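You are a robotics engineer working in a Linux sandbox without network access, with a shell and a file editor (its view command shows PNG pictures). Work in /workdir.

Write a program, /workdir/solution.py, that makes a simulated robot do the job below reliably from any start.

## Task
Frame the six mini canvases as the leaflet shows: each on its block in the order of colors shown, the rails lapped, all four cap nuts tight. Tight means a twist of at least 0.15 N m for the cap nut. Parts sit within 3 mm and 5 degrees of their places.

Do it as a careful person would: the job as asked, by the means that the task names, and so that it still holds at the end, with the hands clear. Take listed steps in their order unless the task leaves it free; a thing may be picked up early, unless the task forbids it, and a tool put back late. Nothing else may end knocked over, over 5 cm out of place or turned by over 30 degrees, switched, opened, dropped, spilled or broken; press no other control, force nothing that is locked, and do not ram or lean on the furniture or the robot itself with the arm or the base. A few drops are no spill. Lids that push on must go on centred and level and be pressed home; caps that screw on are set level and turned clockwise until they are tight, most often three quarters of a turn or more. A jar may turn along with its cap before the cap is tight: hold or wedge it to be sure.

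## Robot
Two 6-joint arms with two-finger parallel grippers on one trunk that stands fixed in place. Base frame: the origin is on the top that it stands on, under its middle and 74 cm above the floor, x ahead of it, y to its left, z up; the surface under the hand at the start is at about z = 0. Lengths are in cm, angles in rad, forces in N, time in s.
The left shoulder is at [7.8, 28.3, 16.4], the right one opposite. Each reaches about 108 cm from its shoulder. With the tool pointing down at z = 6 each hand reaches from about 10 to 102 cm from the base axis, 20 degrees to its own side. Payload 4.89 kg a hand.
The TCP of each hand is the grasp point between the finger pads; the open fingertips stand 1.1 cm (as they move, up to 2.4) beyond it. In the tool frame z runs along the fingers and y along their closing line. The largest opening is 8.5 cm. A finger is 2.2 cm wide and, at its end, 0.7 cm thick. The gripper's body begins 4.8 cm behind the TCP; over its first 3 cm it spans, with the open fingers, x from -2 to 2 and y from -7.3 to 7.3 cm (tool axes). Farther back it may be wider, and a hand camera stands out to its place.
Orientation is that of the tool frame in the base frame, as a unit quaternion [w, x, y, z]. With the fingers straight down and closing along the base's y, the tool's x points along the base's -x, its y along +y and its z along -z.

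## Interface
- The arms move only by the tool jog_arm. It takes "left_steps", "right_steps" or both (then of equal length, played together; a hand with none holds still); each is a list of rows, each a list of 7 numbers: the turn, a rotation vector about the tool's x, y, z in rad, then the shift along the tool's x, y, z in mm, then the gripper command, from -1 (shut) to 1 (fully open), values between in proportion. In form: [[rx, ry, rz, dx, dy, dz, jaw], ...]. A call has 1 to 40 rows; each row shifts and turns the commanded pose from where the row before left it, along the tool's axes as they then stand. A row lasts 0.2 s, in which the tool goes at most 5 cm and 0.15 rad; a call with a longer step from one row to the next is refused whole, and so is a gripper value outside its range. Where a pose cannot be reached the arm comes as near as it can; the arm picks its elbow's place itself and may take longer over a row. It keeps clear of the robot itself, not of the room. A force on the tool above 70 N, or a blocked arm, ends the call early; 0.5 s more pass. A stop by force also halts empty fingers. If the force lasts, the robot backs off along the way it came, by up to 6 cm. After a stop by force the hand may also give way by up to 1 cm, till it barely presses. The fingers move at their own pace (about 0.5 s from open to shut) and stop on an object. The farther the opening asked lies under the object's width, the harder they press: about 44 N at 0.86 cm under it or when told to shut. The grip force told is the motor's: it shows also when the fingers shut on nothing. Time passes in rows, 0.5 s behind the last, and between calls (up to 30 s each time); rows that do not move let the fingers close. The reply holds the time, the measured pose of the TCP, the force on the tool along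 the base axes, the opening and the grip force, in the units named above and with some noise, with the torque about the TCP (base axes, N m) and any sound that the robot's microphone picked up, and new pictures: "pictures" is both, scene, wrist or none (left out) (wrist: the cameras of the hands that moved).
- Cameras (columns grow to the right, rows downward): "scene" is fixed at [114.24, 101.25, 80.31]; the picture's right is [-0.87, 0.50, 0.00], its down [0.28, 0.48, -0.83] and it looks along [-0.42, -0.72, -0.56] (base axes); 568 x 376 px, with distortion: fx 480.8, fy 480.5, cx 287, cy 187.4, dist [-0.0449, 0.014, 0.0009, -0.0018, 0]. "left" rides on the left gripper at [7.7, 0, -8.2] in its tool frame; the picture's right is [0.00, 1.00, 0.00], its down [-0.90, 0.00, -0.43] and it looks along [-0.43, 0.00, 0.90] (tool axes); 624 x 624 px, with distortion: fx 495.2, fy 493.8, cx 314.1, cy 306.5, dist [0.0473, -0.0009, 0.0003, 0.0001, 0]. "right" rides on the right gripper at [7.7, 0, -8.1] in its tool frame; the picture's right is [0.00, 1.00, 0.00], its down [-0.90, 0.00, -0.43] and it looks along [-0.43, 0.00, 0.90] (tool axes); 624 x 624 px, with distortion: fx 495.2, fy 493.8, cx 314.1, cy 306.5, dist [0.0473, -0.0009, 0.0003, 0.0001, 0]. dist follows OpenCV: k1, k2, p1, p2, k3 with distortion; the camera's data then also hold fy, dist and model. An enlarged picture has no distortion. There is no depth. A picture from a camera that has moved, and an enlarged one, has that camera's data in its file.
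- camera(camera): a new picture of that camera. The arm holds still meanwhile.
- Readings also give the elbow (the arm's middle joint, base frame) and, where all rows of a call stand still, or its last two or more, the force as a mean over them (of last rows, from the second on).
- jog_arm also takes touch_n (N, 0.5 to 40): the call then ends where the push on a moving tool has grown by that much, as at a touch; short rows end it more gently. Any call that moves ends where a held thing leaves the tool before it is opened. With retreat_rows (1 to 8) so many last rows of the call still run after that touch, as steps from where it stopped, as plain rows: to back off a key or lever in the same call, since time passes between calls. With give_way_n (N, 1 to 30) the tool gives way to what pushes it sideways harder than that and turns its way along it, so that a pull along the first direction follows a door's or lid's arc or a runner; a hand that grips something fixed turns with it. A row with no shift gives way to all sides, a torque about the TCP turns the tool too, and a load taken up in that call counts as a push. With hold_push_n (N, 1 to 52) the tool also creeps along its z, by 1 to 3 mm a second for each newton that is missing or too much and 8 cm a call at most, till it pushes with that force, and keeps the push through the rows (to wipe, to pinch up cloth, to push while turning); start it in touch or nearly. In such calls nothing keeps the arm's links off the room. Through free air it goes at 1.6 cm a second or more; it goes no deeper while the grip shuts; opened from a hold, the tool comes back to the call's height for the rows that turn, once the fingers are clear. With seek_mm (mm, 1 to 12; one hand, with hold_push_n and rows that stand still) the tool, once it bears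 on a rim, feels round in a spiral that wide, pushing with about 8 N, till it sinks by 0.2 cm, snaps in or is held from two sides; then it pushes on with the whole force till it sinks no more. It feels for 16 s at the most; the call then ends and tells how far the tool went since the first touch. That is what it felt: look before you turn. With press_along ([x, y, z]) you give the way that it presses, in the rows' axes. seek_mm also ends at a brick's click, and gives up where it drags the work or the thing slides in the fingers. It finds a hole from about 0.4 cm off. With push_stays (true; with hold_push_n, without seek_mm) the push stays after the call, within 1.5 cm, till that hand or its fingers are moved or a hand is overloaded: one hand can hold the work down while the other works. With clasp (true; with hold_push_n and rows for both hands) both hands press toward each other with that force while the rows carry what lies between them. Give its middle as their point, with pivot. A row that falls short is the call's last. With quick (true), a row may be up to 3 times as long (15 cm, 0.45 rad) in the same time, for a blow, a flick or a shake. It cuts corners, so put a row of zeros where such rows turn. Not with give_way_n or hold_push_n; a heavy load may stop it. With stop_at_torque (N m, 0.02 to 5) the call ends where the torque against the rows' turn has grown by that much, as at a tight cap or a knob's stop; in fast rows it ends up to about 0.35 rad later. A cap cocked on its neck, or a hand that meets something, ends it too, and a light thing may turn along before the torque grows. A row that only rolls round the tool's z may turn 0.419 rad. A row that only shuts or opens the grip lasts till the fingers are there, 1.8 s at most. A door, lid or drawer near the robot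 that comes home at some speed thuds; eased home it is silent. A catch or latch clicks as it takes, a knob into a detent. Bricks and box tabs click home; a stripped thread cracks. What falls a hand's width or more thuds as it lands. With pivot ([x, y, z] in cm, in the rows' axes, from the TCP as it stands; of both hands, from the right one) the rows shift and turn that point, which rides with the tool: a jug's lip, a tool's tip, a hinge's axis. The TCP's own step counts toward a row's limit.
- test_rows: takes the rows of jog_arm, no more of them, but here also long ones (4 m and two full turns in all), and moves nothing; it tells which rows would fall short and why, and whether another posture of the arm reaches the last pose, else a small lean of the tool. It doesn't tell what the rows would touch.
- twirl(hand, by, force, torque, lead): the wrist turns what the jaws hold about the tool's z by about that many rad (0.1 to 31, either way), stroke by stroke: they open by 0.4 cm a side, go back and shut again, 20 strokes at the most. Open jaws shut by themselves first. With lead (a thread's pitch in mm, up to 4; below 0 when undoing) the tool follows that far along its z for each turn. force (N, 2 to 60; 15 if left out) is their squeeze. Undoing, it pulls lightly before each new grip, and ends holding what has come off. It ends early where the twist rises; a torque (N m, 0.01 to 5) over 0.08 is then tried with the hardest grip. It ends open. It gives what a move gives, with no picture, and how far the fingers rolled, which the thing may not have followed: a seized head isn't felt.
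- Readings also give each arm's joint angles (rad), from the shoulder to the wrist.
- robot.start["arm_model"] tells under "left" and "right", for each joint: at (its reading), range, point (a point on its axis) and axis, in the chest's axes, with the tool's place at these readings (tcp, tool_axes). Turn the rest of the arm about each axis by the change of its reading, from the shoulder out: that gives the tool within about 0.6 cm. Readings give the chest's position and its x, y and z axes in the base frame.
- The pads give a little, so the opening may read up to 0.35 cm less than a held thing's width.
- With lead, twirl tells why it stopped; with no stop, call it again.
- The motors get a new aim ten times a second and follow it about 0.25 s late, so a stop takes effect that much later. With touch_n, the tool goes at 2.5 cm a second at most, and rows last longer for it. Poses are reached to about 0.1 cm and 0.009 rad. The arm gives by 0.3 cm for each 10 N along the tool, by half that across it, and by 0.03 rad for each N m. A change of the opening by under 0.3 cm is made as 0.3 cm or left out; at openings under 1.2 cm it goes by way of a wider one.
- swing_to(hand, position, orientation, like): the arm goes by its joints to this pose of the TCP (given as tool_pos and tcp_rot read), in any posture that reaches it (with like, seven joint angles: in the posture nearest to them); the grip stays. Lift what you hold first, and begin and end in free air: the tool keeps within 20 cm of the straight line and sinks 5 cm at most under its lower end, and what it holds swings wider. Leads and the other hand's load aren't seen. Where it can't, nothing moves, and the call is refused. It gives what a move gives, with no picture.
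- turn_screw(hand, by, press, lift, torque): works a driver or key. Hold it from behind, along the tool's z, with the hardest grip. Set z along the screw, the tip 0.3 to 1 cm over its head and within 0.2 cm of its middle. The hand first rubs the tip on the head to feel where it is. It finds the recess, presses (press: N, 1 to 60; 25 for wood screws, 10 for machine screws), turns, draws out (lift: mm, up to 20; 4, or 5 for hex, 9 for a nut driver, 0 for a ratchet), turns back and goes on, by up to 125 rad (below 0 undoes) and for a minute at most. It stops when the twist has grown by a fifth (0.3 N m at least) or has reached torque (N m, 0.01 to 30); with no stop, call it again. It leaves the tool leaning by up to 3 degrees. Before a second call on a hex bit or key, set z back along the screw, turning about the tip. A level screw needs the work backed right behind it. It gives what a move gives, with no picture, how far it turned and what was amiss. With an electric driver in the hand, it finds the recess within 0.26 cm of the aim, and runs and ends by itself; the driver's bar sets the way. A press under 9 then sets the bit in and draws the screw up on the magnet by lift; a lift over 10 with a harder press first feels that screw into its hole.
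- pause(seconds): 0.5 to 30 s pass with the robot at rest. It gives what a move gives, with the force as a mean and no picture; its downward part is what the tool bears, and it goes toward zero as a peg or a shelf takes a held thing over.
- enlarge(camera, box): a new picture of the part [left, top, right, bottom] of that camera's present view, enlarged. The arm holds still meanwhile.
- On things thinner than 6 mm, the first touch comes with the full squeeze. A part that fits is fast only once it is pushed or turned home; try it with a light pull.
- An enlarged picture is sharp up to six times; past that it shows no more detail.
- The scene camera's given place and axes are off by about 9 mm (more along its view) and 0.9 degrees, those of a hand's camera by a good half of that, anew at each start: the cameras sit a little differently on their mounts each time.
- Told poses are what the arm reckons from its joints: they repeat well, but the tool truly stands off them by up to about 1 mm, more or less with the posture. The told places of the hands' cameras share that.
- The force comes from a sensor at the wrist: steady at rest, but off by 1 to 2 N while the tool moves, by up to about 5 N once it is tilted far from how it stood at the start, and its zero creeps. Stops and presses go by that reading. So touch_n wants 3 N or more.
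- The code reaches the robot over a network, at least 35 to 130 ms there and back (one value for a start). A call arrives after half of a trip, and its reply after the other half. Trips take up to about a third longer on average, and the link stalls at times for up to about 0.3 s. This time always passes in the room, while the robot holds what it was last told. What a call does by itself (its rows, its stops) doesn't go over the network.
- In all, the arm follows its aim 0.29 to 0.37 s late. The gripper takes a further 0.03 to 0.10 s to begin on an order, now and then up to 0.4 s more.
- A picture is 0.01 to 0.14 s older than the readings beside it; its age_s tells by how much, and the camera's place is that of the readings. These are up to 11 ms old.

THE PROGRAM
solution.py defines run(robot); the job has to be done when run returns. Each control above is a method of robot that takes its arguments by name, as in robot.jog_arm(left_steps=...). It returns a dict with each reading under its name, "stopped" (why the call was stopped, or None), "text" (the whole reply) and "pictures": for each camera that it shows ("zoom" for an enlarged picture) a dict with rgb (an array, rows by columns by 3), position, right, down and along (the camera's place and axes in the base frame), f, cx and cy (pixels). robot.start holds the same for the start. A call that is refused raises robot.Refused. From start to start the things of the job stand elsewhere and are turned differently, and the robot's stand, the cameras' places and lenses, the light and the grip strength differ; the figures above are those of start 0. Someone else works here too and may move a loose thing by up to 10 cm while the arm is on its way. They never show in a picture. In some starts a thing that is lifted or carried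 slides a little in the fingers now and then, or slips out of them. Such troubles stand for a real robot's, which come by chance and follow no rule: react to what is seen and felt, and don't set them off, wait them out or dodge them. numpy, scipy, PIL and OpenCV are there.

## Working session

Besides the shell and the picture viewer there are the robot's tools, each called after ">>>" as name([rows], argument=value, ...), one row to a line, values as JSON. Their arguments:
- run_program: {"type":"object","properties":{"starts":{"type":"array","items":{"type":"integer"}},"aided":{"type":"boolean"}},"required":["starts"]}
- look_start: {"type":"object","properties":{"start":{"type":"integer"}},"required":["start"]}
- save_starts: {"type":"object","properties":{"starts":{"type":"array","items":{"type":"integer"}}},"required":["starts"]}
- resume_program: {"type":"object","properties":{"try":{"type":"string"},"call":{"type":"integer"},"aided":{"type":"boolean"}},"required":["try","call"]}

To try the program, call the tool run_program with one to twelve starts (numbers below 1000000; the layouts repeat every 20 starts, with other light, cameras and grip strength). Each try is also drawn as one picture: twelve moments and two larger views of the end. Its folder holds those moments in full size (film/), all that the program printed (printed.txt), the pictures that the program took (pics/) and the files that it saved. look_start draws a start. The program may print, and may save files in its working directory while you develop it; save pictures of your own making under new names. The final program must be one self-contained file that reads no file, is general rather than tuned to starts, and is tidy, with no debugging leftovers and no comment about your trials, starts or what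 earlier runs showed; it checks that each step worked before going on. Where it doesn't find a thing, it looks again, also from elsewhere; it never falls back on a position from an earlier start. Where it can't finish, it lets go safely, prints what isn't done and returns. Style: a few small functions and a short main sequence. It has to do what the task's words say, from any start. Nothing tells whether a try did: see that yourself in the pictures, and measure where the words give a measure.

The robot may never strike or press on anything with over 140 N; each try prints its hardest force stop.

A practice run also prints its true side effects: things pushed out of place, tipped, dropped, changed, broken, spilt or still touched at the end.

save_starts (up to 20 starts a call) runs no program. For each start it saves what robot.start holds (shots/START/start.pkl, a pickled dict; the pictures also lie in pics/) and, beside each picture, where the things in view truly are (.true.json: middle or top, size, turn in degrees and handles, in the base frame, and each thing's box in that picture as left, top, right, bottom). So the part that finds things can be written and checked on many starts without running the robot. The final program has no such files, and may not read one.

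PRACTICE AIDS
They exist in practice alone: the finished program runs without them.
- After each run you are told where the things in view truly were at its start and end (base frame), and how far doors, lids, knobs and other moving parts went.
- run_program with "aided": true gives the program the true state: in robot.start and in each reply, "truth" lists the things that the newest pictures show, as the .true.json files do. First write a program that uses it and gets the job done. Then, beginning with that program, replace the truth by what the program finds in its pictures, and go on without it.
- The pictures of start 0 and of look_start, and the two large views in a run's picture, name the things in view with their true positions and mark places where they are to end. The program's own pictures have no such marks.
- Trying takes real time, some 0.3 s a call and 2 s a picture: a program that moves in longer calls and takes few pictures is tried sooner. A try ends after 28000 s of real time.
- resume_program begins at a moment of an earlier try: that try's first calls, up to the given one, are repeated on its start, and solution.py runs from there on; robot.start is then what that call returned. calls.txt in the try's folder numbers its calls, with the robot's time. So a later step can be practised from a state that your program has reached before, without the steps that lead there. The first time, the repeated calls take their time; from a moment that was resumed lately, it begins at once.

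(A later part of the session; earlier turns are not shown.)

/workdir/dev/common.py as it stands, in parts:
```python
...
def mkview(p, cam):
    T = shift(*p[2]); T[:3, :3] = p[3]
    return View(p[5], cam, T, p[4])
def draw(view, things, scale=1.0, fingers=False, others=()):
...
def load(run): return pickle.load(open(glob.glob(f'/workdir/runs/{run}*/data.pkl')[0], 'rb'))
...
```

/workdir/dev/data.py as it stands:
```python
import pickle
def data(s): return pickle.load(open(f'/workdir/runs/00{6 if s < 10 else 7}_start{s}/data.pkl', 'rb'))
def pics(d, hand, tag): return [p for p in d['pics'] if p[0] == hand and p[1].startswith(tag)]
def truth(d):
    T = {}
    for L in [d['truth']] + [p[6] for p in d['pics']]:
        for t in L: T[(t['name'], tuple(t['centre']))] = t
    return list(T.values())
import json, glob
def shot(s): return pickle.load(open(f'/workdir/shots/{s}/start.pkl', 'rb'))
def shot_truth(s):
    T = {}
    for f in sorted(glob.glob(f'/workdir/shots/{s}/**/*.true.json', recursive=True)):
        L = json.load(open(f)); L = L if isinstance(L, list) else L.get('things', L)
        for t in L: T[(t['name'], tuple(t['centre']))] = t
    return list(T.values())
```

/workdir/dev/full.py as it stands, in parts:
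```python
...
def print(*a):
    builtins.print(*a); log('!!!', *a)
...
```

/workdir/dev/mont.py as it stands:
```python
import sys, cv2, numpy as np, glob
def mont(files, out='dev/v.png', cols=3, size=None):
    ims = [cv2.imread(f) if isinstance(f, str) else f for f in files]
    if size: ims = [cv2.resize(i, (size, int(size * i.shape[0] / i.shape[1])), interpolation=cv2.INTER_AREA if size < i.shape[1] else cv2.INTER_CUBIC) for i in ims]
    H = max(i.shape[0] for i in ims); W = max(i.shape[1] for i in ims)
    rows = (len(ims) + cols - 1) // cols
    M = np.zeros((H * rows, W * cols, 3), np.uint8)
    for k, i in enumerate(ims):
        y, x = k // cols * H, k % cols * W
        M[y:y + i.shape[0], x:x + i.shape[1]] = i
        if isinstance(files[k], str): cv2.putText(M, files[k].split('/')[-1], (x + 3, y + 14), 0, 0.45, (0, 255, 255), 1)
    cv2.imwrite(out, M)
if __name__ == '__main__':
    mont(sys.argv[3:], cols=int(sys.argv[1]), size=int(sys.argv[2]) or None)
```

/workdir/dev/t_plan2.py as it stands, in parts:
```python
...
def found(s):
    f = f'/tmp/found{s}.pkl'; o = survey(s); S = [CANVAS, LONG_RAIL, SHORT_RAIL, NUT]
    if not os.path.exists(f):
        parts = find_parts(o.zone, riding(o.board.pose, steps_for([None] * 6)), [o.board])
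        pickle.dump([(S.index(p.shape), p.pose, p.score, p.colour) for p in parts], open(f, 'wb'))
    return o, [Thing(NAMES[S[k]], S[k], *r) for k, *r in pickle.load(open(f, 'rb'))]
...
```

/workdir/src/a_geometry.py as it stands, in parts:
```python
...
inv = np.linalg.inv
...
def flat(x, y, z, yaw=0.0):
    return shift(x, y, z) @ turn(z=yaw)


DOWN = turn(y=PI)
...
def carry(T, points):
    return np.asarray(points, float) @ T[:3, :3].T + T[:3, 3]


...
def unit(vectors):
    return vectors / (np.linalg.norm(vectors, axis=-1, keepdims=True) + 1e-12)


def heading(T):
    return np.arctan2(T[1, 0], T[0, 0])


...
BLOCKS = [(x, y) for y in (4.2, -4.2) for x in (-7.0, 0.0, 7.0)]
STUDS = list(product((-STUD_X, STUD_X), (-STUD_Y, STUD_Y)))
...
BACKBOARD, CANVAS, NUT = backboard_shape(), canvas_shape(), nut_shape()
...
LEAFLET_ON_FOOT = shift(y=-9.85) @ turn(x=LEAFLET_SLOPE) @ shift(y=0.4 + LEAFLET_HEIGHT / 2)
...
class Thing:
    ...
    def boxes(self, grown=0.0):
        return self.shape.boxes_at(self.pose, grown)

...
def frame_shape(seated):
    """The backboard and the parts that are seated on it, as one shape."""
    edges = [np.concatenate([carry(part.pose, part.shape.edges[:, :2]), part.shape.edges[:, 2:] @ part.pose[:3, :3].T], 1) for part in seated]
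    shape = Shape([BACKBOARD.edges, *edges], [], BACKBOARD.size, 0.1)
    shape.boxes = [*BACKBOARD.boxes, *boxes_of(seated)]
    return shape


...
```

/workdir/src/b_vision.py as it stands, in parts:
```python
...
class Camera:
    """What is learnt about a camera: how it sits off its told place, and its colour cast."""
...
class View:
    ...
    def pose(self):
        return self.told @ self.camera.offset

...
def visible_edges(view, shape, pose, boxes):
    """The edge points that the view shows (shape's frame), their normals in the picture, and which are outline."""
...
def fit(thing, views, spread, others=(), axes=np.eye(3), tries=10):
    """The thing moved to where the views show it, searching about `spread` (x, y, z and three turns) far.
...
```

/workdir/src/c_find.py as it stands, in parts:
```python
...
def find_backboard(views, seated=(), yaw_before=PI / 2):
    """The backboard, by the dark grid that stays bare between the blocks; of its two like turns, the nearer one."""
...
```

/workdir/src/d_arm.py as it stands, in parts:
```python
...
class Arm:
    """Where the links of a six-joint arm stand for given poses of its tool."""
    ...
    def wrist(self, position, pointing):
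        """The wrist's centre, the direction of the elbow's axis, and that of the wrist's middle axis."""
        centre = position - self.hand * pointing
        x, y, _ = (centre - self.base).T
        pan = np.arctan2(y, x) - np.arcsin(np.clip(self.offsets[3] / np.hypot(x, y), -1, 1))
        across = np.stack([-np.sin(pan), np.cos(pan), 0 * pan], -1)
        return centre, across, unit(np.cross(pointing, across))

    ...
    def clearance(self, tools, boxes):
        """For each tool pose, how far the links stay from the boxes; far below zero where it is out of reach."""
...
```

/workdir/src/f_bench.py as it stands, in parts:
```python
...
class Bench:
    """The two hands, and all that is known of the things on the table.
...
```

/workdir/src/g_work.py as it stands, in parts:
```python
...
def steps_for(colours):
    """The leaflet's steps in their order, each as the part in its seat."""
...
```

```bash
cd /workdir && echo == 45; dev/lg 023_start45 "cap nut 4" 34 210 | grep -v "fit (\|open "; echo == 47; dev/lg 023_start47 "cap nut 1" 12 210; echo == 49; dev/lg 023_start49 "cap nut 4" 10 230
```

```text
== 45
1140s > install (<cap nut 4 [12.60 10.20 4.10 | 0.00 z1.00] 0.00>)
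  best_move () = None
  1140s > rearrange ()
    best_move () = (<grip left c1.0 o3.2 <cap nut [74.86 27.12 1.01 | 172.03 z 0.990 -0.139 -0.00] 0.88> hold [-1.87 0.00 0.78 | 180.00 z 0.924 0.000 -0.38]> [60.58 30.95 1.98 | -0.26 z 0.559 -0.003 0.83])
    locate (v110 v111)) = <cap nut [74.86 27.10 0.81 | 173.38 z 0.993 -0.115 -0.00] 0.90>
    settle 3s [0.002 0.038 0.036] [ 0.003  0.002 -0.001]
    feel False [75.62 27.07 2.72 | 173.62 z -0.379 0.047 -0.92] off [-0.007  0.057  0.036] F [-0.2, 0.0, 0.0] w 3.21
    1152s > lift ()
      STOP left stopped in row 4 (left hand): the held thing left the tool; the commanded pose is now the measured one [-0.3, 0.0, -0.1] [0.01, -0.04, -0.02]
!!! At the cap nut 4: the left hand stopped in row 4 (left hand): the held thing left the tool; the commanded pose is now the measured one.
  1155s > empty_hands ()
  1159s > survey ()
    find_backboard () = <backboard [53.96 -3.98 -0.00 | 0.01 z1.00] 0.79>
    find_parts () = (<cap nut [73.95 27.48 0.94 | -0.07 z 0.603 -0.001 0.80] 0.90>)
  best_move () = (<grip left c1.6 o3.2 <cap nut [73.95 27.48 0.94 | -0.07 z 0.603 -0.001 0.80] 0.90> hold [-0.00 0.00 2.10 | 180.00 z-1.00]> [66.55 6.22 4.10 | -14.99 z1.00])
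!!! At the cap nut 4: the left hand fell short.
  1219s > empty_hands ()
  1219s > survey ()
!!! At the cap nut 4: the left hand fell short.
  1220s > empty_hands ()
  1220s > survey ()
    find_backboard () = <backboard [53.98 -4.00 0.00 | 0.03 z1.00] 0.76>
    find_parts () = (<cap nut [73.81 27.50 1.16 | 3.48 z 0.601 0.037 0.80] 0.83>)
  best_move () = (<grip left c1.7 o3.2 <cap nut [73.81 27.50 1.16 | 3.48 z 0.601 0.037 0.80] 0.83> hold [-0.00 0.00 2.10 | 180.00 z-1.00]> [66.57 6.21 4.10 | -14.97 z1.00])
!!! At the cap nut 4: the left hand fell short.
  1283s > empty_hands ()
  1283s > survey ()
!!! At the cap nut 4: the left hand fell short.
  1285s > empty_hands ()
== 47
423s > install (<cap nut 1 [-12.60 -10.20 4.10 | 0.00 z1.00] 0.00>)
  best_move () = (<grip left c0.7 o3.2 <cap nut [69.51 44.68 1.56 | 0.00 z1.00] 0.94> hold [-0.00 -0.00 2.03 | -165.00 z-1.00]> [75.84 -8.98 4.10 | -46.16 z1.00])
  423s > move_leaflet ([22.84 -5.79 13.42 | 95.73 z 0.862 0.086 0.50])
    feel False [20.68 5.14 25.97 | -99.72 z 0.489 -0.083 -0.87] off [0.033 0.027 0.064] F [0.0, -0.8, 1.3] w 8.52
    open 0.00 -> 0.28 F 29.8
    feel False [15.09 -2.57 25.97 | -84.28 z 0.502 0.046 -0.86] off [-0.007 -0.023  0.064] F [-2.0, -1.3, -0.3] w 0.28
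    STOP right stopped in row 4 (right hand): the arm was blocked (forearm on something outside); the commanded pose is now the measured one [-0.7, -0.6, 0.5] [0.12, -0.08, 0.05]
!!! At the cap nut 1: the right hand stopped in row 4 (right hand): the arm was blocked (forearm on something outside); the commanded pose is now the measured one.
  442s > empty_hands ()
  442s > survey ()
    find_backboard () = <backboard [65.95 3.90 -0.00 | 88.77 z1.00] 0.42>
    find_parts () = (<cap nut [69.51 44.69 1.59 | 0.00 z1.00] 0.92> <cap nut [71.50 40.48 1.60 | 0.00 z1.00] 0.91> <cap nut [69.51 33.08 1.59 | 0.00 z1.00] 0.93> <cap nut [72.88 27.98 1.62 | 0.00 z1.00] 0.92>)
== 49
1018s > install (<cap nut 4 [12.60 10.20 4.10 | 0.00 z1.00] 0.00>)
  best_move () = None
  1018s > rearrange ()
    best_move () = (<grip left c3.4 o3.2 <cap nut [75.02 38.44 0.90 | 177.40 z 0.999 -0.045 -0.00] 0.88> hold [-2.03 0.00 0.00 | 180.00 z 1.000 0.000 -0.00]> [60.59 31.05 2.05 | -29.98 z 0.613 -0.353 0.71])
    1018s > move_leaflet ([26.31 3.58 13.42 | 78.54 z 0.849 -0.172 0.50])
!!! At the cap nut 4: the right hand fell short.
  1025s > empty_hands ()
  1025s > survey ()
    find_backboard () = <backboard [59.19 1.00 -0.00 | 16.44 z1.00] 0.76>
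    find_parts () = (<cap nut [74.91 38.40 1.07 | 174.52 z 0.995 -0.095 -0.00] 0.87>)
```

```bash
cd /workdir && grep -n "" runs/023_start47/calls.txt | awk '$2>420 && $2<445' | head -30 | tr '\n' ';'; ls runs/023_start47/film; dev/lg 023_start47 "" 8 150; grep -A4 "> move_leaflet" runs/023_start47/log.txt | cut -c1-150 | head -40; python3 dev/mont.py 2 640 shots/7/pics/*scene.png runs/023_start47/film/$(ls runs/023_start47/film | sed -n 9p) 2>&1 | tail -1
```

```text
304:304 420.7 s jog_arm;305:305 421.8 s jog_arm;306:306 421.8 s camera;307:307 422.9 s jog_arm;308:308 422.9 s camera;309:309 425.9 s jog_arm;310:310 429.1 s jog_arm;311:311 430.6 s jog_arm;312:312 432.6 s jog_arm;313:313 434.1 s jog_arm;314:314 435.1 s jog_arm;315:315 437.1 s jog_arm;316:316 438.1 s jog_arm;317:317 439.4 s jog_arm;318:318 441.5 s jog_arm;319:319 442.3 s jog_arm;00_0s.png
01_26s.png
02_61s.png
03_86s.png
04_135s.png
05_171s.png
06_225s.png
07_282s.png
08_349s.png
09_433s.png
10_551s.png
11_689s.png
find_leaflet () = <leaflet [27.35 -0.46 13.42 | 80.25 z 0.854 -0.147 0.50] 0.98>
find_backboard () = <backboard [65.68 4.03 -0.00 | 88.86 z1.00] 0.52>
calibrate () = (<backboard [65.81 3.82 0.00 | 88.88 z1.00] 1.00> 0.19)
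calibrate () = (<backboard [65.89 3.86 0.00 | 88.88 z1.00] 1.00> 0.21)
find_leaflet () = <leaflet [27.25 -0.07 13.42 | 80.34 z 0.854 -0.145 0.50] 0.99>
87s > survey ()
  find_parts () = (<long rail [58.61 -34.83 1.94 | 5.33 z1.00] 0.88> <long rail [59.71 -20.52 1.88 | 10.07 z1.00] 0.89> <short rail [58.45 -14.72 1.85
87s > install (<canvas on block 1 [7.00 4.20 2.57 | 90.00 z1.00] 0.00>)
  423s > move_leaflet ([22.84 -5.79 13.42 | 95.73 z 0.862 0.086 0.50])
    feel False [20.68 5.14 25.97 | -99.72 z 0.489 -0.083 -0.87] off [0.033 0.027 0.064] F [0.0, -0.8, 1.3] w 8.52
    open 0.00 -> 0.28 F 29.8
    feel False [15.09 -2.57 25.97 | -84.28 z 0.502 0.046 -0.86] off [-0.007 -0.023  0.064] F [-2.0, -1.3, -0.3] w 0.28
    STOP right stopped in row 4 (right hand): the arm was blocked (forearm on something outside); the commanded pose is now the measured one [-0.7, -0
--
  471s > move_leaflet ([22.84 -5.79 13.42 | 95.73 z 0.862 0.086 0.50])
    feel False [20.69 5.13 25.90 | -99.54 z 0.489 -0.081 -0.87] off [ 0.043  0.017 -0.006] F [0.1, -0.8, 0.9] w 8.52
    open 0.00 -> 0.00 F 27.3
    feel False [15.08 -2.54 25.89 | -84.42 z 0.498 0.046 -0.87] off [-0.017  0.007 -0.016] F [-0.8, -0.4, 0.6] w 0.0
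    STOP right stopped in row 5 (right hand): the arm was blocked (forearm on something outside); the commanded pose is now the measured one [-0.8, -0
--
  552s > move_leaflet ([22.84 -5.79 13.42 | 95.73 z 0.862 0.086 0.50])
    feel False [20.59 5.12 25.92 | -99.66 z 0.493 -0.084 -0.87] off [-0.057  0.007  0.014] F [-0.9, 0.5, 0.3] w 8.52
    open 0.00 -> 0.00 F 27.2
    feel False [15.12 -2.49 25.88 | -84.44 z 0.497 0.045 -0.87] off [ 0.023  0.057 -0.026] F [-0.8, 0.3, 0.5] w 0.0
    STOP right stopped in row 5 (right hand): the arm was blocked (forearm on something outside); the commanded pose is now the measured one [-0.7, 0.
--
  629s > move_leaflet ([22.84 -5.79 13.42 | 95.73 z 0.862 0.086 0.50])
    feel False [20.68 5.12 25.90 | -99.60 z 0.495 -0.080 -0.87] off [ 0.033  0.007 -0.006] F [-1.0, 0.1, 0.6] w 8.52
    open 0.00 -> 0.00 F 24.9
    feel False [15.15 -2.57 25.83 | -84.38 z 0.498 0.049 -0.87] off [ 0.053 -0.023 -0.076] F [-1.2, 0.9, 0.6] w 0.0
    STOP right stopped in row 5 (right hand): the arm was blocked (forearm on something outside); the commanded pose is now the measured one [-1.0, 0.
```

View /workdir/dev/v.png

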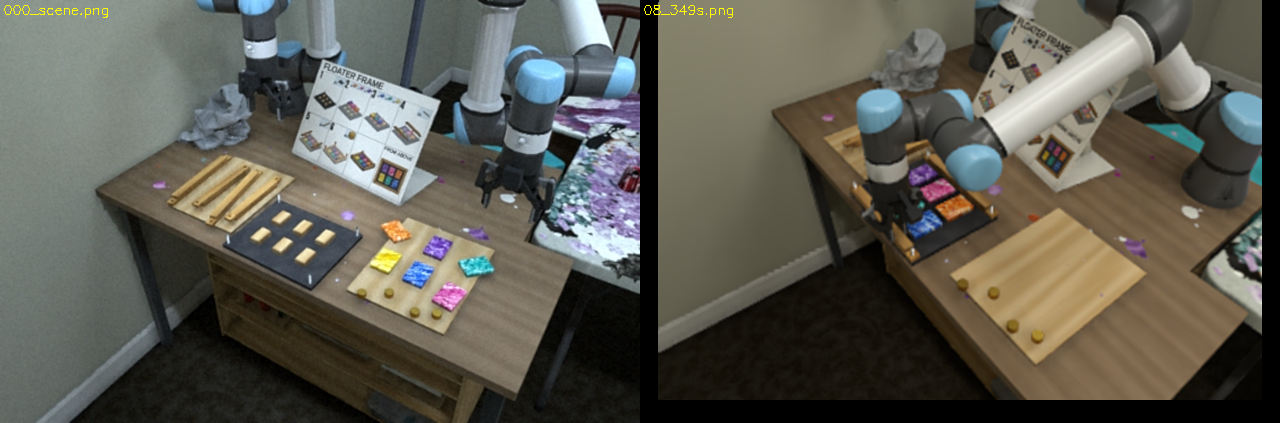

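```bash
cd /workdir/dev && cat > t_k2.py <<'EOF'
from common import *
st = shot(7); A = {s: Arm(st['arm_model'][s], st['chest position']) for s in ('left', 'right')}
def joints(a, p, z):
    p, z = np.array(p, float), unit(np.array(z, float))
    c, across, m = a.wrist(p, z); w2 = c - a.link * m; span = w2 - a.offsets[3] * across - a.base; r = np.linalg.norm(span)
    along = (a.upper ** 2 - a.fore ** 2 + r ** 2) / (2 * r); e = (along * span + np.sqrt(max(a.upper ** 2 - along ** 2, 0)) * np.cross(span, across)) / r
    print(p, 'reach', r.round(1), 'elbow', (a.base + e).round(0), 'upper end', (a.base + a.offsets[0] * across + e).round(0), 'w1', (a.base + span).round(0), 'w2', w2.round(0), 'c', c.round(0))
if __name__ == '__main__':
    for z in (26, 30, 32): joints(A['right'], (15.1, -2.6, z), (.5, .046, -.86))
    joints(A['right'], (25, -2.6, 34), (.5, .046, -.86))
    print('ok ones'); joints(A['right'], (19, -1.95, 32), (.5, 0, -.86)); joints(A['right'], (17.3, -5, 32), (.5, 0.1, -.86)); joints(A['right'], (29, -1.95, 34), (.5, 0, -.86))
    print('42'); joints(A['left'], (46.75, -39.8, 11), (.38, 0, -.92)); joints(A['left'], (46.75, -39.8, 4.5), (.38, 0, -.92))
    print('45'); joints(A['left'], (73.95+7.3, 27.5, 0.94+9.7), (-.6, 0, -.8))
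    print('49'); joints(A['right'], (30, 7, 34), (.5, -.1, -.86)); joints(A['right'], (20, 7, 32), (.5, -.1, -.86))
    print(st['arm_model']['right']['range'])
EOF
python3 t_k2.py; cd ..; head -3 runs/023_start49/log.txt | cut -c1-120; grep -h "blocked\|fell short" runs/01[0-9]*/log.txt | cut -c1-200 | head -5; python3 - <<'EOF'
import sys; sys.path.insert(0,'dev')
from data import *
for s in (7, 1, 0):
    print(s, [(t['name'], t['centre']) for t in shot_truth(s) if not any(k in t['name'] for k in ('canvas', 'rail', 'nut'))])
EOF
```

```text
[15.1 -2.6 26. ] reach 38.7 elbow [  3. -52.  57.] upper end [-10. -49.  57.] w1 [ 13. -17.  45.] w2 [  0. -13.  45.] c [ 3. -4. 47.]
[15.1 -2.6 30. ] reach 41.7 elbow [  3. -54.  57.] upper end [-11. -50.  57.] w1 [ 13. -17.  49.] w2 [  0. -13.  49.] c [ 3. -4. 51.]
[15.1 -2.6 32. ] reach 43.3 elbow [  3. -54.  57.] upper end [-11. -50.  57.] w1 [ 13. -17.  51.] w2 [  0. -13.  51.] c [ 3. -4. 53.]
[25.  -2.6 34. ] reach 44.5 elbow [  0. -52.  57.] upper end [-12. -45.  57.] w1 [ 20. -19.  52.] w2 [  8. -12.  52.] c [13. -4. 55.]
ok ones
[19.   -1.95 32.  ] reach 44.4 elbow [  2. -52.  58.] upper end [-11. -47.  58.] w1 [ 16. -16.  51.] w2 [  3. -11.  51.] c [ 7. -2. 53.]
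[17.3 -5.  32. ] reach 40.2 elbow [  0. -57.  56.] upper end [-13. -52.  56.] w1 [ 14. -21.  50.] w2 [  2. -16.  50.] c [ 5. -7. 53.]
[29.   -1.95 34.  ] reach 46.3 elbow [  1. -49.  58.] upper end [-10. -42.  58.] w1 [ 23. -17.  52.] w2 [ 12. -10.  52.] c [17. -2. 55.]
42
[ 46.75 -39.8   11.  ] reach 78.3 elbow [25.  9. 36.] upper end [13.  2. 36.] w1 [ 44. -25.  31.] w2 [ 33. -31.  31.] c [ 38. -40.  33.]
[ 46.75 -39.8    4.5 ] reach 77.3 elbow [25.  8. 34.] upper end [13.  2. 34.] w1 [ 44. -25.  25.] w2 [ 33. -31.  25.] c [ 38. -40.  27.]
45
[81.25 27.5  10.64] reach 84.3 elbow [49. 41. 27.] upper end [48. 28. 27.] w1 [88. 41. 36.] w2 [88. 28. 36.] c [96. 28. 30.]
49
[30.  7. 34.] reach 55.2 elbow [  7. -40.  59.] upper end [ -5. -33.  59.] w1 [25. -6. 53.] w2 [13.  1. 53.] c [18.  9. 55.]
[20.  7. 32.] reach 53.5 elbow [  6. -41.  59.] upper end [ -7. -37.  59.] w1 [18. -4. 52.] w2 [ 5. -0. 52.] c [ 8.  9. 53.]
[[-2.96706, 2.96706], [-1.65806, 1.95477], [0.0, 0.0], [0.03491, 2.86234], [-1.15192, 4.76475], [-2.96706, 2.96706], [-3.05433, 3.05433]]
find_leaflet () = <leaflet [26.62 9.37 13.42 | 76.92 z 0.844 -0.196 0.50] 0.98>
find_backboard () = <backboard [58.98 0.11 -0.00 | 17.06 z 0.000 0.000 1.00] 0.61>
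calibrate () = (<backboard [59.28 0.95 0.00 | 17.22 z 0.000 0.000 1.00] 1.00> 0.23)
<run_path>.Setback: the right hand did not get there: stopped in row 3 (right hand): the arm was blocked (forearm on something outside); the commanded pose is now the measured one
7 [('frame backboard', [65.9, 3.9, 2.2]), ('parts board', [57.5, 36.0, 0.5])]
1 [('frame backboard', [50.2, 0.6, 2.2]), ('parts board', [50.8, -29.1, 0.5])]
0 [('frame backboard', [56.8, 1.0, 2.2]), ('parts board', [58.6, -27.9, 0.5])]
```

```bash
cd /workdir/dev && cat > t_k3.py <<'EOF'
from t_plan2 import *
for s in range(20, 40):
    class Rb: start = shot(s - 20)
    b = Bench(Rb); o, loose = found(s); L = o.leaflet; f = L.pose @ inv(LEAFLET_ON_FOOT)
    def cl(h, p): return h.arm.clearance(np.array([flat(p[0], p[1], p[2], -0.3 * h.sign) @ DOWN]), L.boxes())[0]
    def two(p): return '/'.join(f'{max(min(cl(h, p), 9), -9):.0f}' for h in (b.left, b.right))
    studs = sorted(carry(o.board.pose, [(x, y, 6.1) for x, y in STUDS]).tolist())
    print(s - 20, f'leaf {f[0,3]:.0f},{f[1,3]:.0f},{np.degrees(heading(f)):.0f}', 'studs', *(f'({p[0]:.0f},{p[1]:.0f}){two(p)}' for p in studs),
      '| blocks', *(two(p) for p in sorted(carry(o.board.pose, [(x, y, 4.4) for x, y in BLOCKS]).tolist())[3:]), '| nuts', *(two(p.pose[:3, 3] + [0, 0, 2]) for p in loose if p.shape is NUT))
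EOF
python3 t_k3.py
```

```text
0 leaf 24,4,101 studs (43,10)7/7 (45,-10)6/5 (68,13)0/3 (70,-8)-2/7 | blocks 3/9 1/7 0/8 | nuts 1/-9 0/-9 -0/-9 1/-9
1 leaf 20,7,88 studs (36,-7)3/4 (40,13)6/7 (60,-12)2/9 (65,8)1/5 | blocks 5/9 3/9 3/7 | nuts -2/-9 -1/-9 -3/-9 -3/-9
2 leaf 23,-10,81 studs (46,-10)8/6 (51,15)9/5 (66,-14)5/0 (71,10)9/-2 | blocks 9/2 9/1 9/1 | nuts 9/-9 9/-9 9/-1 9/-2
3 leaf 22,0,94 studs (37,16)4/3 (38,-9)2/2 (58,16)5/5 (58,-9)4/7 | blocks 7/8 7/8 6/9 | nuts 3/-9 3/-4 3/-2 2/-9
4 leaf 25,10,90 studs (40,12)2/2 (41,-13)3/4 (60,13)6/9 (61,-12)5/9 | blocks 8/9 8/9 8/9 | nuts 1/-9 0/-9 0/-9 2/-9
5 leaf 26,-3,90 studs (41,6)3/3 (41,-14)3/3 (66,6)6/4 (67,-14)2/5 | blocks 9/9 7/6 6/6 | nuts 7/-9 7/-9 6/-9 5/-9
6 leaf 22,-2,86 studs (37,11)1/2 (45,-8)9/8 (61,20)7/0 (68,1)4/-0 | blocks 9/5 8/2 7/2 | nuts 6/-9 6/-9 6/-9 8/1
7 leaf 25,0,80 studs (55,-9)9/7 (56,17)9/4 (76,-9)-1/1 (76,16)4/-9 | blocks 4/2 5/0 5/-2 | nuts 6/-9 5/-9 6/-9 5/-9
8 leaf 19,-4,82 studs (45,-13)9/3 (46,13)9/3 (66,-13)1/-2 (66,12)6/-3 | blocks 5/-1 6/-1 7/-1 | nuts 7/-9 7/-9 8/-9 6/-4
9 leaf 24,11,77 studs (44,7)7/8 (50,-12)9/9 (68,15)5/6 (74,-5)0/9 | blocks 7/9 6/9 4/9 | nuts 2/-9 2/-9 3/-9 1/-9
10 leaf 20,9,89 studs (44,14)6/9 (45,-11)7/9 (65,14)0/4 (65,-11)-0/9 | blocks 2/8 2/9 2/9 | nuts 0/-1 -4/-9 -3/-9 1/5
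11 leaf 21,12,86 studs (44,-10)9/9 (49,15)6/9 (64,-14)1/9 (69,10)0/7 | blocks 3/9 3/9 2/9 | nuts -1/-9 -2/-9 1/-9 -1/3
12 leaf 20,-5,98 studs (38,-9)5/5 (44,16)9/9 (58,-13)4/4 (64,11)7/2 | blocks 6/6 7/5 7/5 | nuts 8/-9 8/-9 8/-9 7/-5
13 leaf 25,6,103 studs (44,17)6/7 (45,-8)4/3 (65,18)0/5 (66,-7)0/9 | blocks 2/9 2/9 2/9 | nuts -1/-9 -1/-9 -1/-9 -2/-9
14 leaf 23,-2,87 studs (41,9)4/4 (44,-12)7/8 (66,12)6/0 (69,-9)2/2 | blocks 8/6 7/3 5/3 | nuts 6/-9 5/-3 7/0 6/-3
15 leaf 24,0,88 studs (40,14)3/3 (41,-12)4/4 (60,14)7/4 (61,-11)5/6 | blocks 9/7 8/7 8/8 | nuts 5/-9 4/-9 4/-9 4/-1
16 leaf 21,1,98 studs (37,11)5/4 (40,-14)4/4 (58,13)3/6 (61,-12)0/7 | blocks 4/8 4/9 3/9 | nuts 2/2 2/0 2/-9 2/3
17 leaf 19,-3,82 studs (40,-13)8/5 (41,12)6/5 (60,-14)3/0 (61,11)6/-2 | blocks 6/1 7/1 8/1 | nuts 6/-9 6/-9 6/-9 5/-5
18 leaf 23,13,89 studs (44,16)8/8 (45,-9)9/9 (64,17)2/6 (66,-8)2/9 | blocks 4/9 4/9 4/9 | nuts 1/0 -1/-9 -3/-9 -1/-9
19 leaf 20,-6,86 studs (36,15)3/2 (37,-10)5/5 (56,16)9/1 (58,-9)6/1 | blocks 9/3 9/3 9/3 | nuts 8/-9 8/-5 9/-9 7/-5
```

```bash
cd /workdir && dev/lg 023_start48 "block 2" 26 170 | grep -v "frame\|backboard \[\|open"; echo; dev/lg 023_start46 "block 1" 12 170 | grep -v "open"; grep -h "find_backboard" runs/023_start47/log.txt | cut -c1-120; grep -h "<frame" runs/02[13]*/log.txt | sed 's/.* \([0-9.]*\)>$/\1/' | sort | uniq -c | head -8 | tr '\n' ' '
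```

```text
140s > install (<canvas on block 2 [0.00 4.20 2.57 | 90.00 z1.00] 0.00>)
  best_move () = (<grip left c0.6 o6.1 <canvas [55.47 39.46 1.52 | -179.99 z1.00] 0.81> hold [0.00 -0.00 1.81 | -0.00 z-1.00]> [51.49 -0.20 2.57 | 179.09 z1.00])
  locate (v29 v30)) = <canvas [55.46 39.47 1.52 | 179.91 z1.00] 0.86>
  settle 2s [ 0.018  0.012 -0.066] [ 0.004 -0.    -0.004]
  feel False [55.47 39.46 3.37 | 179.54 z-1.00] off [ 0.008 -0.008  0.044] F [-0.1, 0.1, 0.4] w 6.12
  150s > lift ()
  153s > lower ()
    fit (v31)) = <canvas [56.22 -0.45 7.61 | -179.92 z -0.153 -0.004 0.99] 0.57>
    fit (v31)) = <canvas [55.52 -0.42 7.61 | 179.40 z -0.344 0.010 0.94] 0.64>
!!! At the canvas on block 2: the canvas has slipped in the fingers.
  156s > empty_hands ()
    156s > set_down ()
      STOP left stopped in row 19 (left hand): touch [0.2, 0.4, 1.2] [-0.05, -0.03, 0.01]
      feel True [55.47 39.32 3.38 | 179.66 z-1.00] off [ 0.   -0.14  0.4 ] F [0.2, 0.4, 1.2] w 5.04
  168s > survey ()
    find_parts () = (<short rail [59.77 -19.65 1.91 | 1.67 z1.00] 0.86> <short rail [52.91 -33.41 1.91 | 0.58 z1.00] 0.84> <long rail [55.83 -24.47 1.90 | -178.96 z1.00] 
  best_move () = (<grip left c1.5 o6.1 <canvas [52.35 39.23 1.51 | 1.68 z1.00] 0.82> hold [-1.30 0.00 1.81 | 180.00 z-1.00]> [51.46 -0.20 2.57 | -0.91 z1.00])
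  locate (v40 v41)) = <canvas [52.33 39.19 1.51 | 1.74 z1.00] 0.87>
  settle 4s [-0.021 -0.014  0.027] [-0.002 -0.    -0.004]
  feel False [51.00 39.11 3.29 | -178.05 z-1.00] off [-0.031 -0.044 -0.033] F [-0.1, -0.2, 0.9] w 6.12
  221s > lift ()

88s > install (<canvas on block 1 [7.00 4.20 2.57 | 90.00 z1.00] 0.00>)
  best_move () = (<grip left c1.5 o8.1 <canvas [46.00 29.37 1.50 | 172.80 z1.00] 0.81> hold [0.00 0.00 1.34 | 90.00 z-1.00]> [57.65 12.41 2.57 | 111.87 z1.00])
  locate (v25 v26)) = <canvas [45.98 29.42 1.51 | 172.90 z1.00] 0.86>
  settle 4s [-0.029 -0.032 -0.045] [-0.004  0.002 -0.002]
  STOP left stopped in row 7 (left hand): touch [-0.1, -0.4, 0.7] [0.08, -0.02, 0.01]
  feel True [45.92 29.43 3.29 | -96.97 z-1.00] off [-0.059  0.008  0.445] F [-0.1, -0.4, 0.7] w 8.13
!!! At the canvas on block 1: the fingers met something beside the canvas.
  133s > empty_hands ()
  133s > survey ()
    find_backboard () = <backboard [52.70 5.92 -0.00 | 21.71 z1.00] 0.83>
    find_parts () = (<short rail [55.62 -15.95 1.84 | 178.92 z1.00] 0.84> <long rail [54.27 -33.34 1.93 | 178.92 z1.00] 0.78> <long rail [54.51 -21.74 1.84 | 178.93 z1.00
  best_move () = (<grip left c0.4 o6.1 <canvas [42.05 27.87 1.79 | 171.98 z1.00] 0.86> hold [0.00 -0.00 1.81 | -0.00 z-1.00]> [57.65 12.41 2.57 | 111.71 z1.00])
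find_backboard () = <backboard [65.68 4.03 -0.00 | 88.86 z 0.000 -0.000 1.00] 0.52>
    find_backboard () = <backboard [65.95 3.90 -0.00 | 88.77 z -0.000 -0.000 1.00] 0.42>
    find_backboard () = <backboard [65.94 3.88 -0.00 | 88.72 z 0.000 -0.000 1.00] 0.47>
    find_backboard () = <backboard [65.94 3.89 -0.00 | 88.73 z -0.000 0.000 1.00] 0.45>
      1 0.57       2 0.59       1 0.60       3 0.61       1 0.62       4 0.63       1 0.64       3 0.65 
```

```bash
cd /workdir/dev && cat > t_v.py <<'EOF'
from common import *
def ps(T): return f'[{T[0,3]:.2f} {T[1,3]:.2f} {T[2,3]:.2f}|{np.degrees(heading(T)):.2f} {T[2,2]:.2f}]'
def opened(run):
    d = load(run); cams = {}
    for h, (o, c) in d['cams'].items(): cams[h] = Camera(); cams[h].offset, cams[h].cast = o, c
    return d, lambda i: mkview(d['pics'][i], cams[d['pics'][i][0]])
if __name__ == '__main__':
    d, V = opened('023_start47'); steps = steps_for([None] * 6)
    last = max(max(f[4]) for f in d['fits']); views = [V(i) for i in range(last + 1, last + 13)]
    b = find_backboard(views, steps[:10], 1.5); print(ps(b.pose), b.score)
    t = Thing('f', frame_shape(steps[:10]), b.pose)
    vs = sorted(views, key=lambda v: -len(visible_edges(v, t.shape, t.pose, [])[0]))
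    for v in vs[:6]:
        r = fit(t, [v], (0.1, 0.1, 0.1, 0.002, 0.002, 0.003), tries=0); print(len(visible_edges(v, t.shape, t.pose, [])[0]), ps(r.pose), r.score)
    mont([draw(v, [t], 1.0) for v in vs[:2]], 'v.png', 2)
EOF
python3 t_v.py; cd ..; for r in runs/02[13]*; do echo -n "$r "; grep -h "<frame" $r/log.txt | sed 's/.* \([0-9.]*\)>$/\1/' | tail -16 | tr '\n' ' '; echo; done
```

```text
[65.95 3.90 -0.00|88.77 1.00] 0.41621067159176517
987 [65.89 3.89 0.15|88.88 1.00] 0.42937817617098867
909 [65.85 3.93 0.20|88.88 1.00] 0.5584343354190902
739 [65.75 3.71 0.21|88.90 1.00] 0.3955396238994298
683 [65.94 3.80 0.02|88.75 1.00] 0.07755547888934619
541 [65.90 3.94 0.08|88.84 1.00] 0.7255435360791919
487 [65.89 3.99 0.16|88.79 1.00] 0.7827137979793868
runs/021_start20 0.83 0.86 0.84 0.80 0.70 0.75 0.74 0.69 0.65 0.72 0.61 0.73 0.72 0.78 0.66 0.73 
runs/021_start23 0.88 0.81 0.80 0.83 0.82 0.81 0.69 0.75 0.69 0.59 0.66 0.73 0.62 0.77 0.86 0.83 
runs/021_start24 0.84 0.80 0.82 0.83 0.76 0.71 0.68 0.59 0.79 0.82 0.61 0.76 0.80 0.70 0.66 0.68 
runs/021_start36 0.78 0.80 0.80 0.83 0.74 0.77 0.71 0.63 0.72 0.67 0.69 0.78 0.77 0.74 0.66 0.63 
runs/023_start41 0.81 0.76 0.82 0.83 0.79 0.69 0.78 0.74 0.76 0.75 0.73 0.84 0.69 0.71 0.69 0.72 
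runs/023_start42 0.84 0.88 0.88 0.87 0.78 0.89 0.92 0.73 0.89 0.80 0.89 0.78 0.81 0.79 
runs/023_start43 0.76 0.77 0.74 0.80 0.63 0.68 0.61 0.57 0.69 0.79 0.69 0.73 0.82 0.81 0.68 0.75 
runs/023_start45 0.95 0.76 0.80 0.85 0.83 0.81 0.79 0.80 0.78 0.68 0.72 0.74 0.64 0.79 0.78 0.81 
runs/023_start46 0.86 0.82 0.84 0.74 0.69 0.74 0.77 0.72 0.73 0.84 0.68 0.81 0.80 0.90 0.73 0.77 
runs/023_start47 0.87 0.90 0.92 0.79 0.87 0.87 0.91 0.84 0.82 0.83 0.83 0.85 0.68 0.72 0.74 0.65 
runs/023_start48 0.84 0.90 0.85 0.90 0.73 0.86 0.91 0.74 0.87 0.77 0.89 0.74 0.76 0.82 
runs/023_start49 0.94 0.74 0.70 0.85 0.75 0.81 0.67 0.70 0.71 0.63 0.76 0.82 0.60 0.76 0.79 0.74 
```

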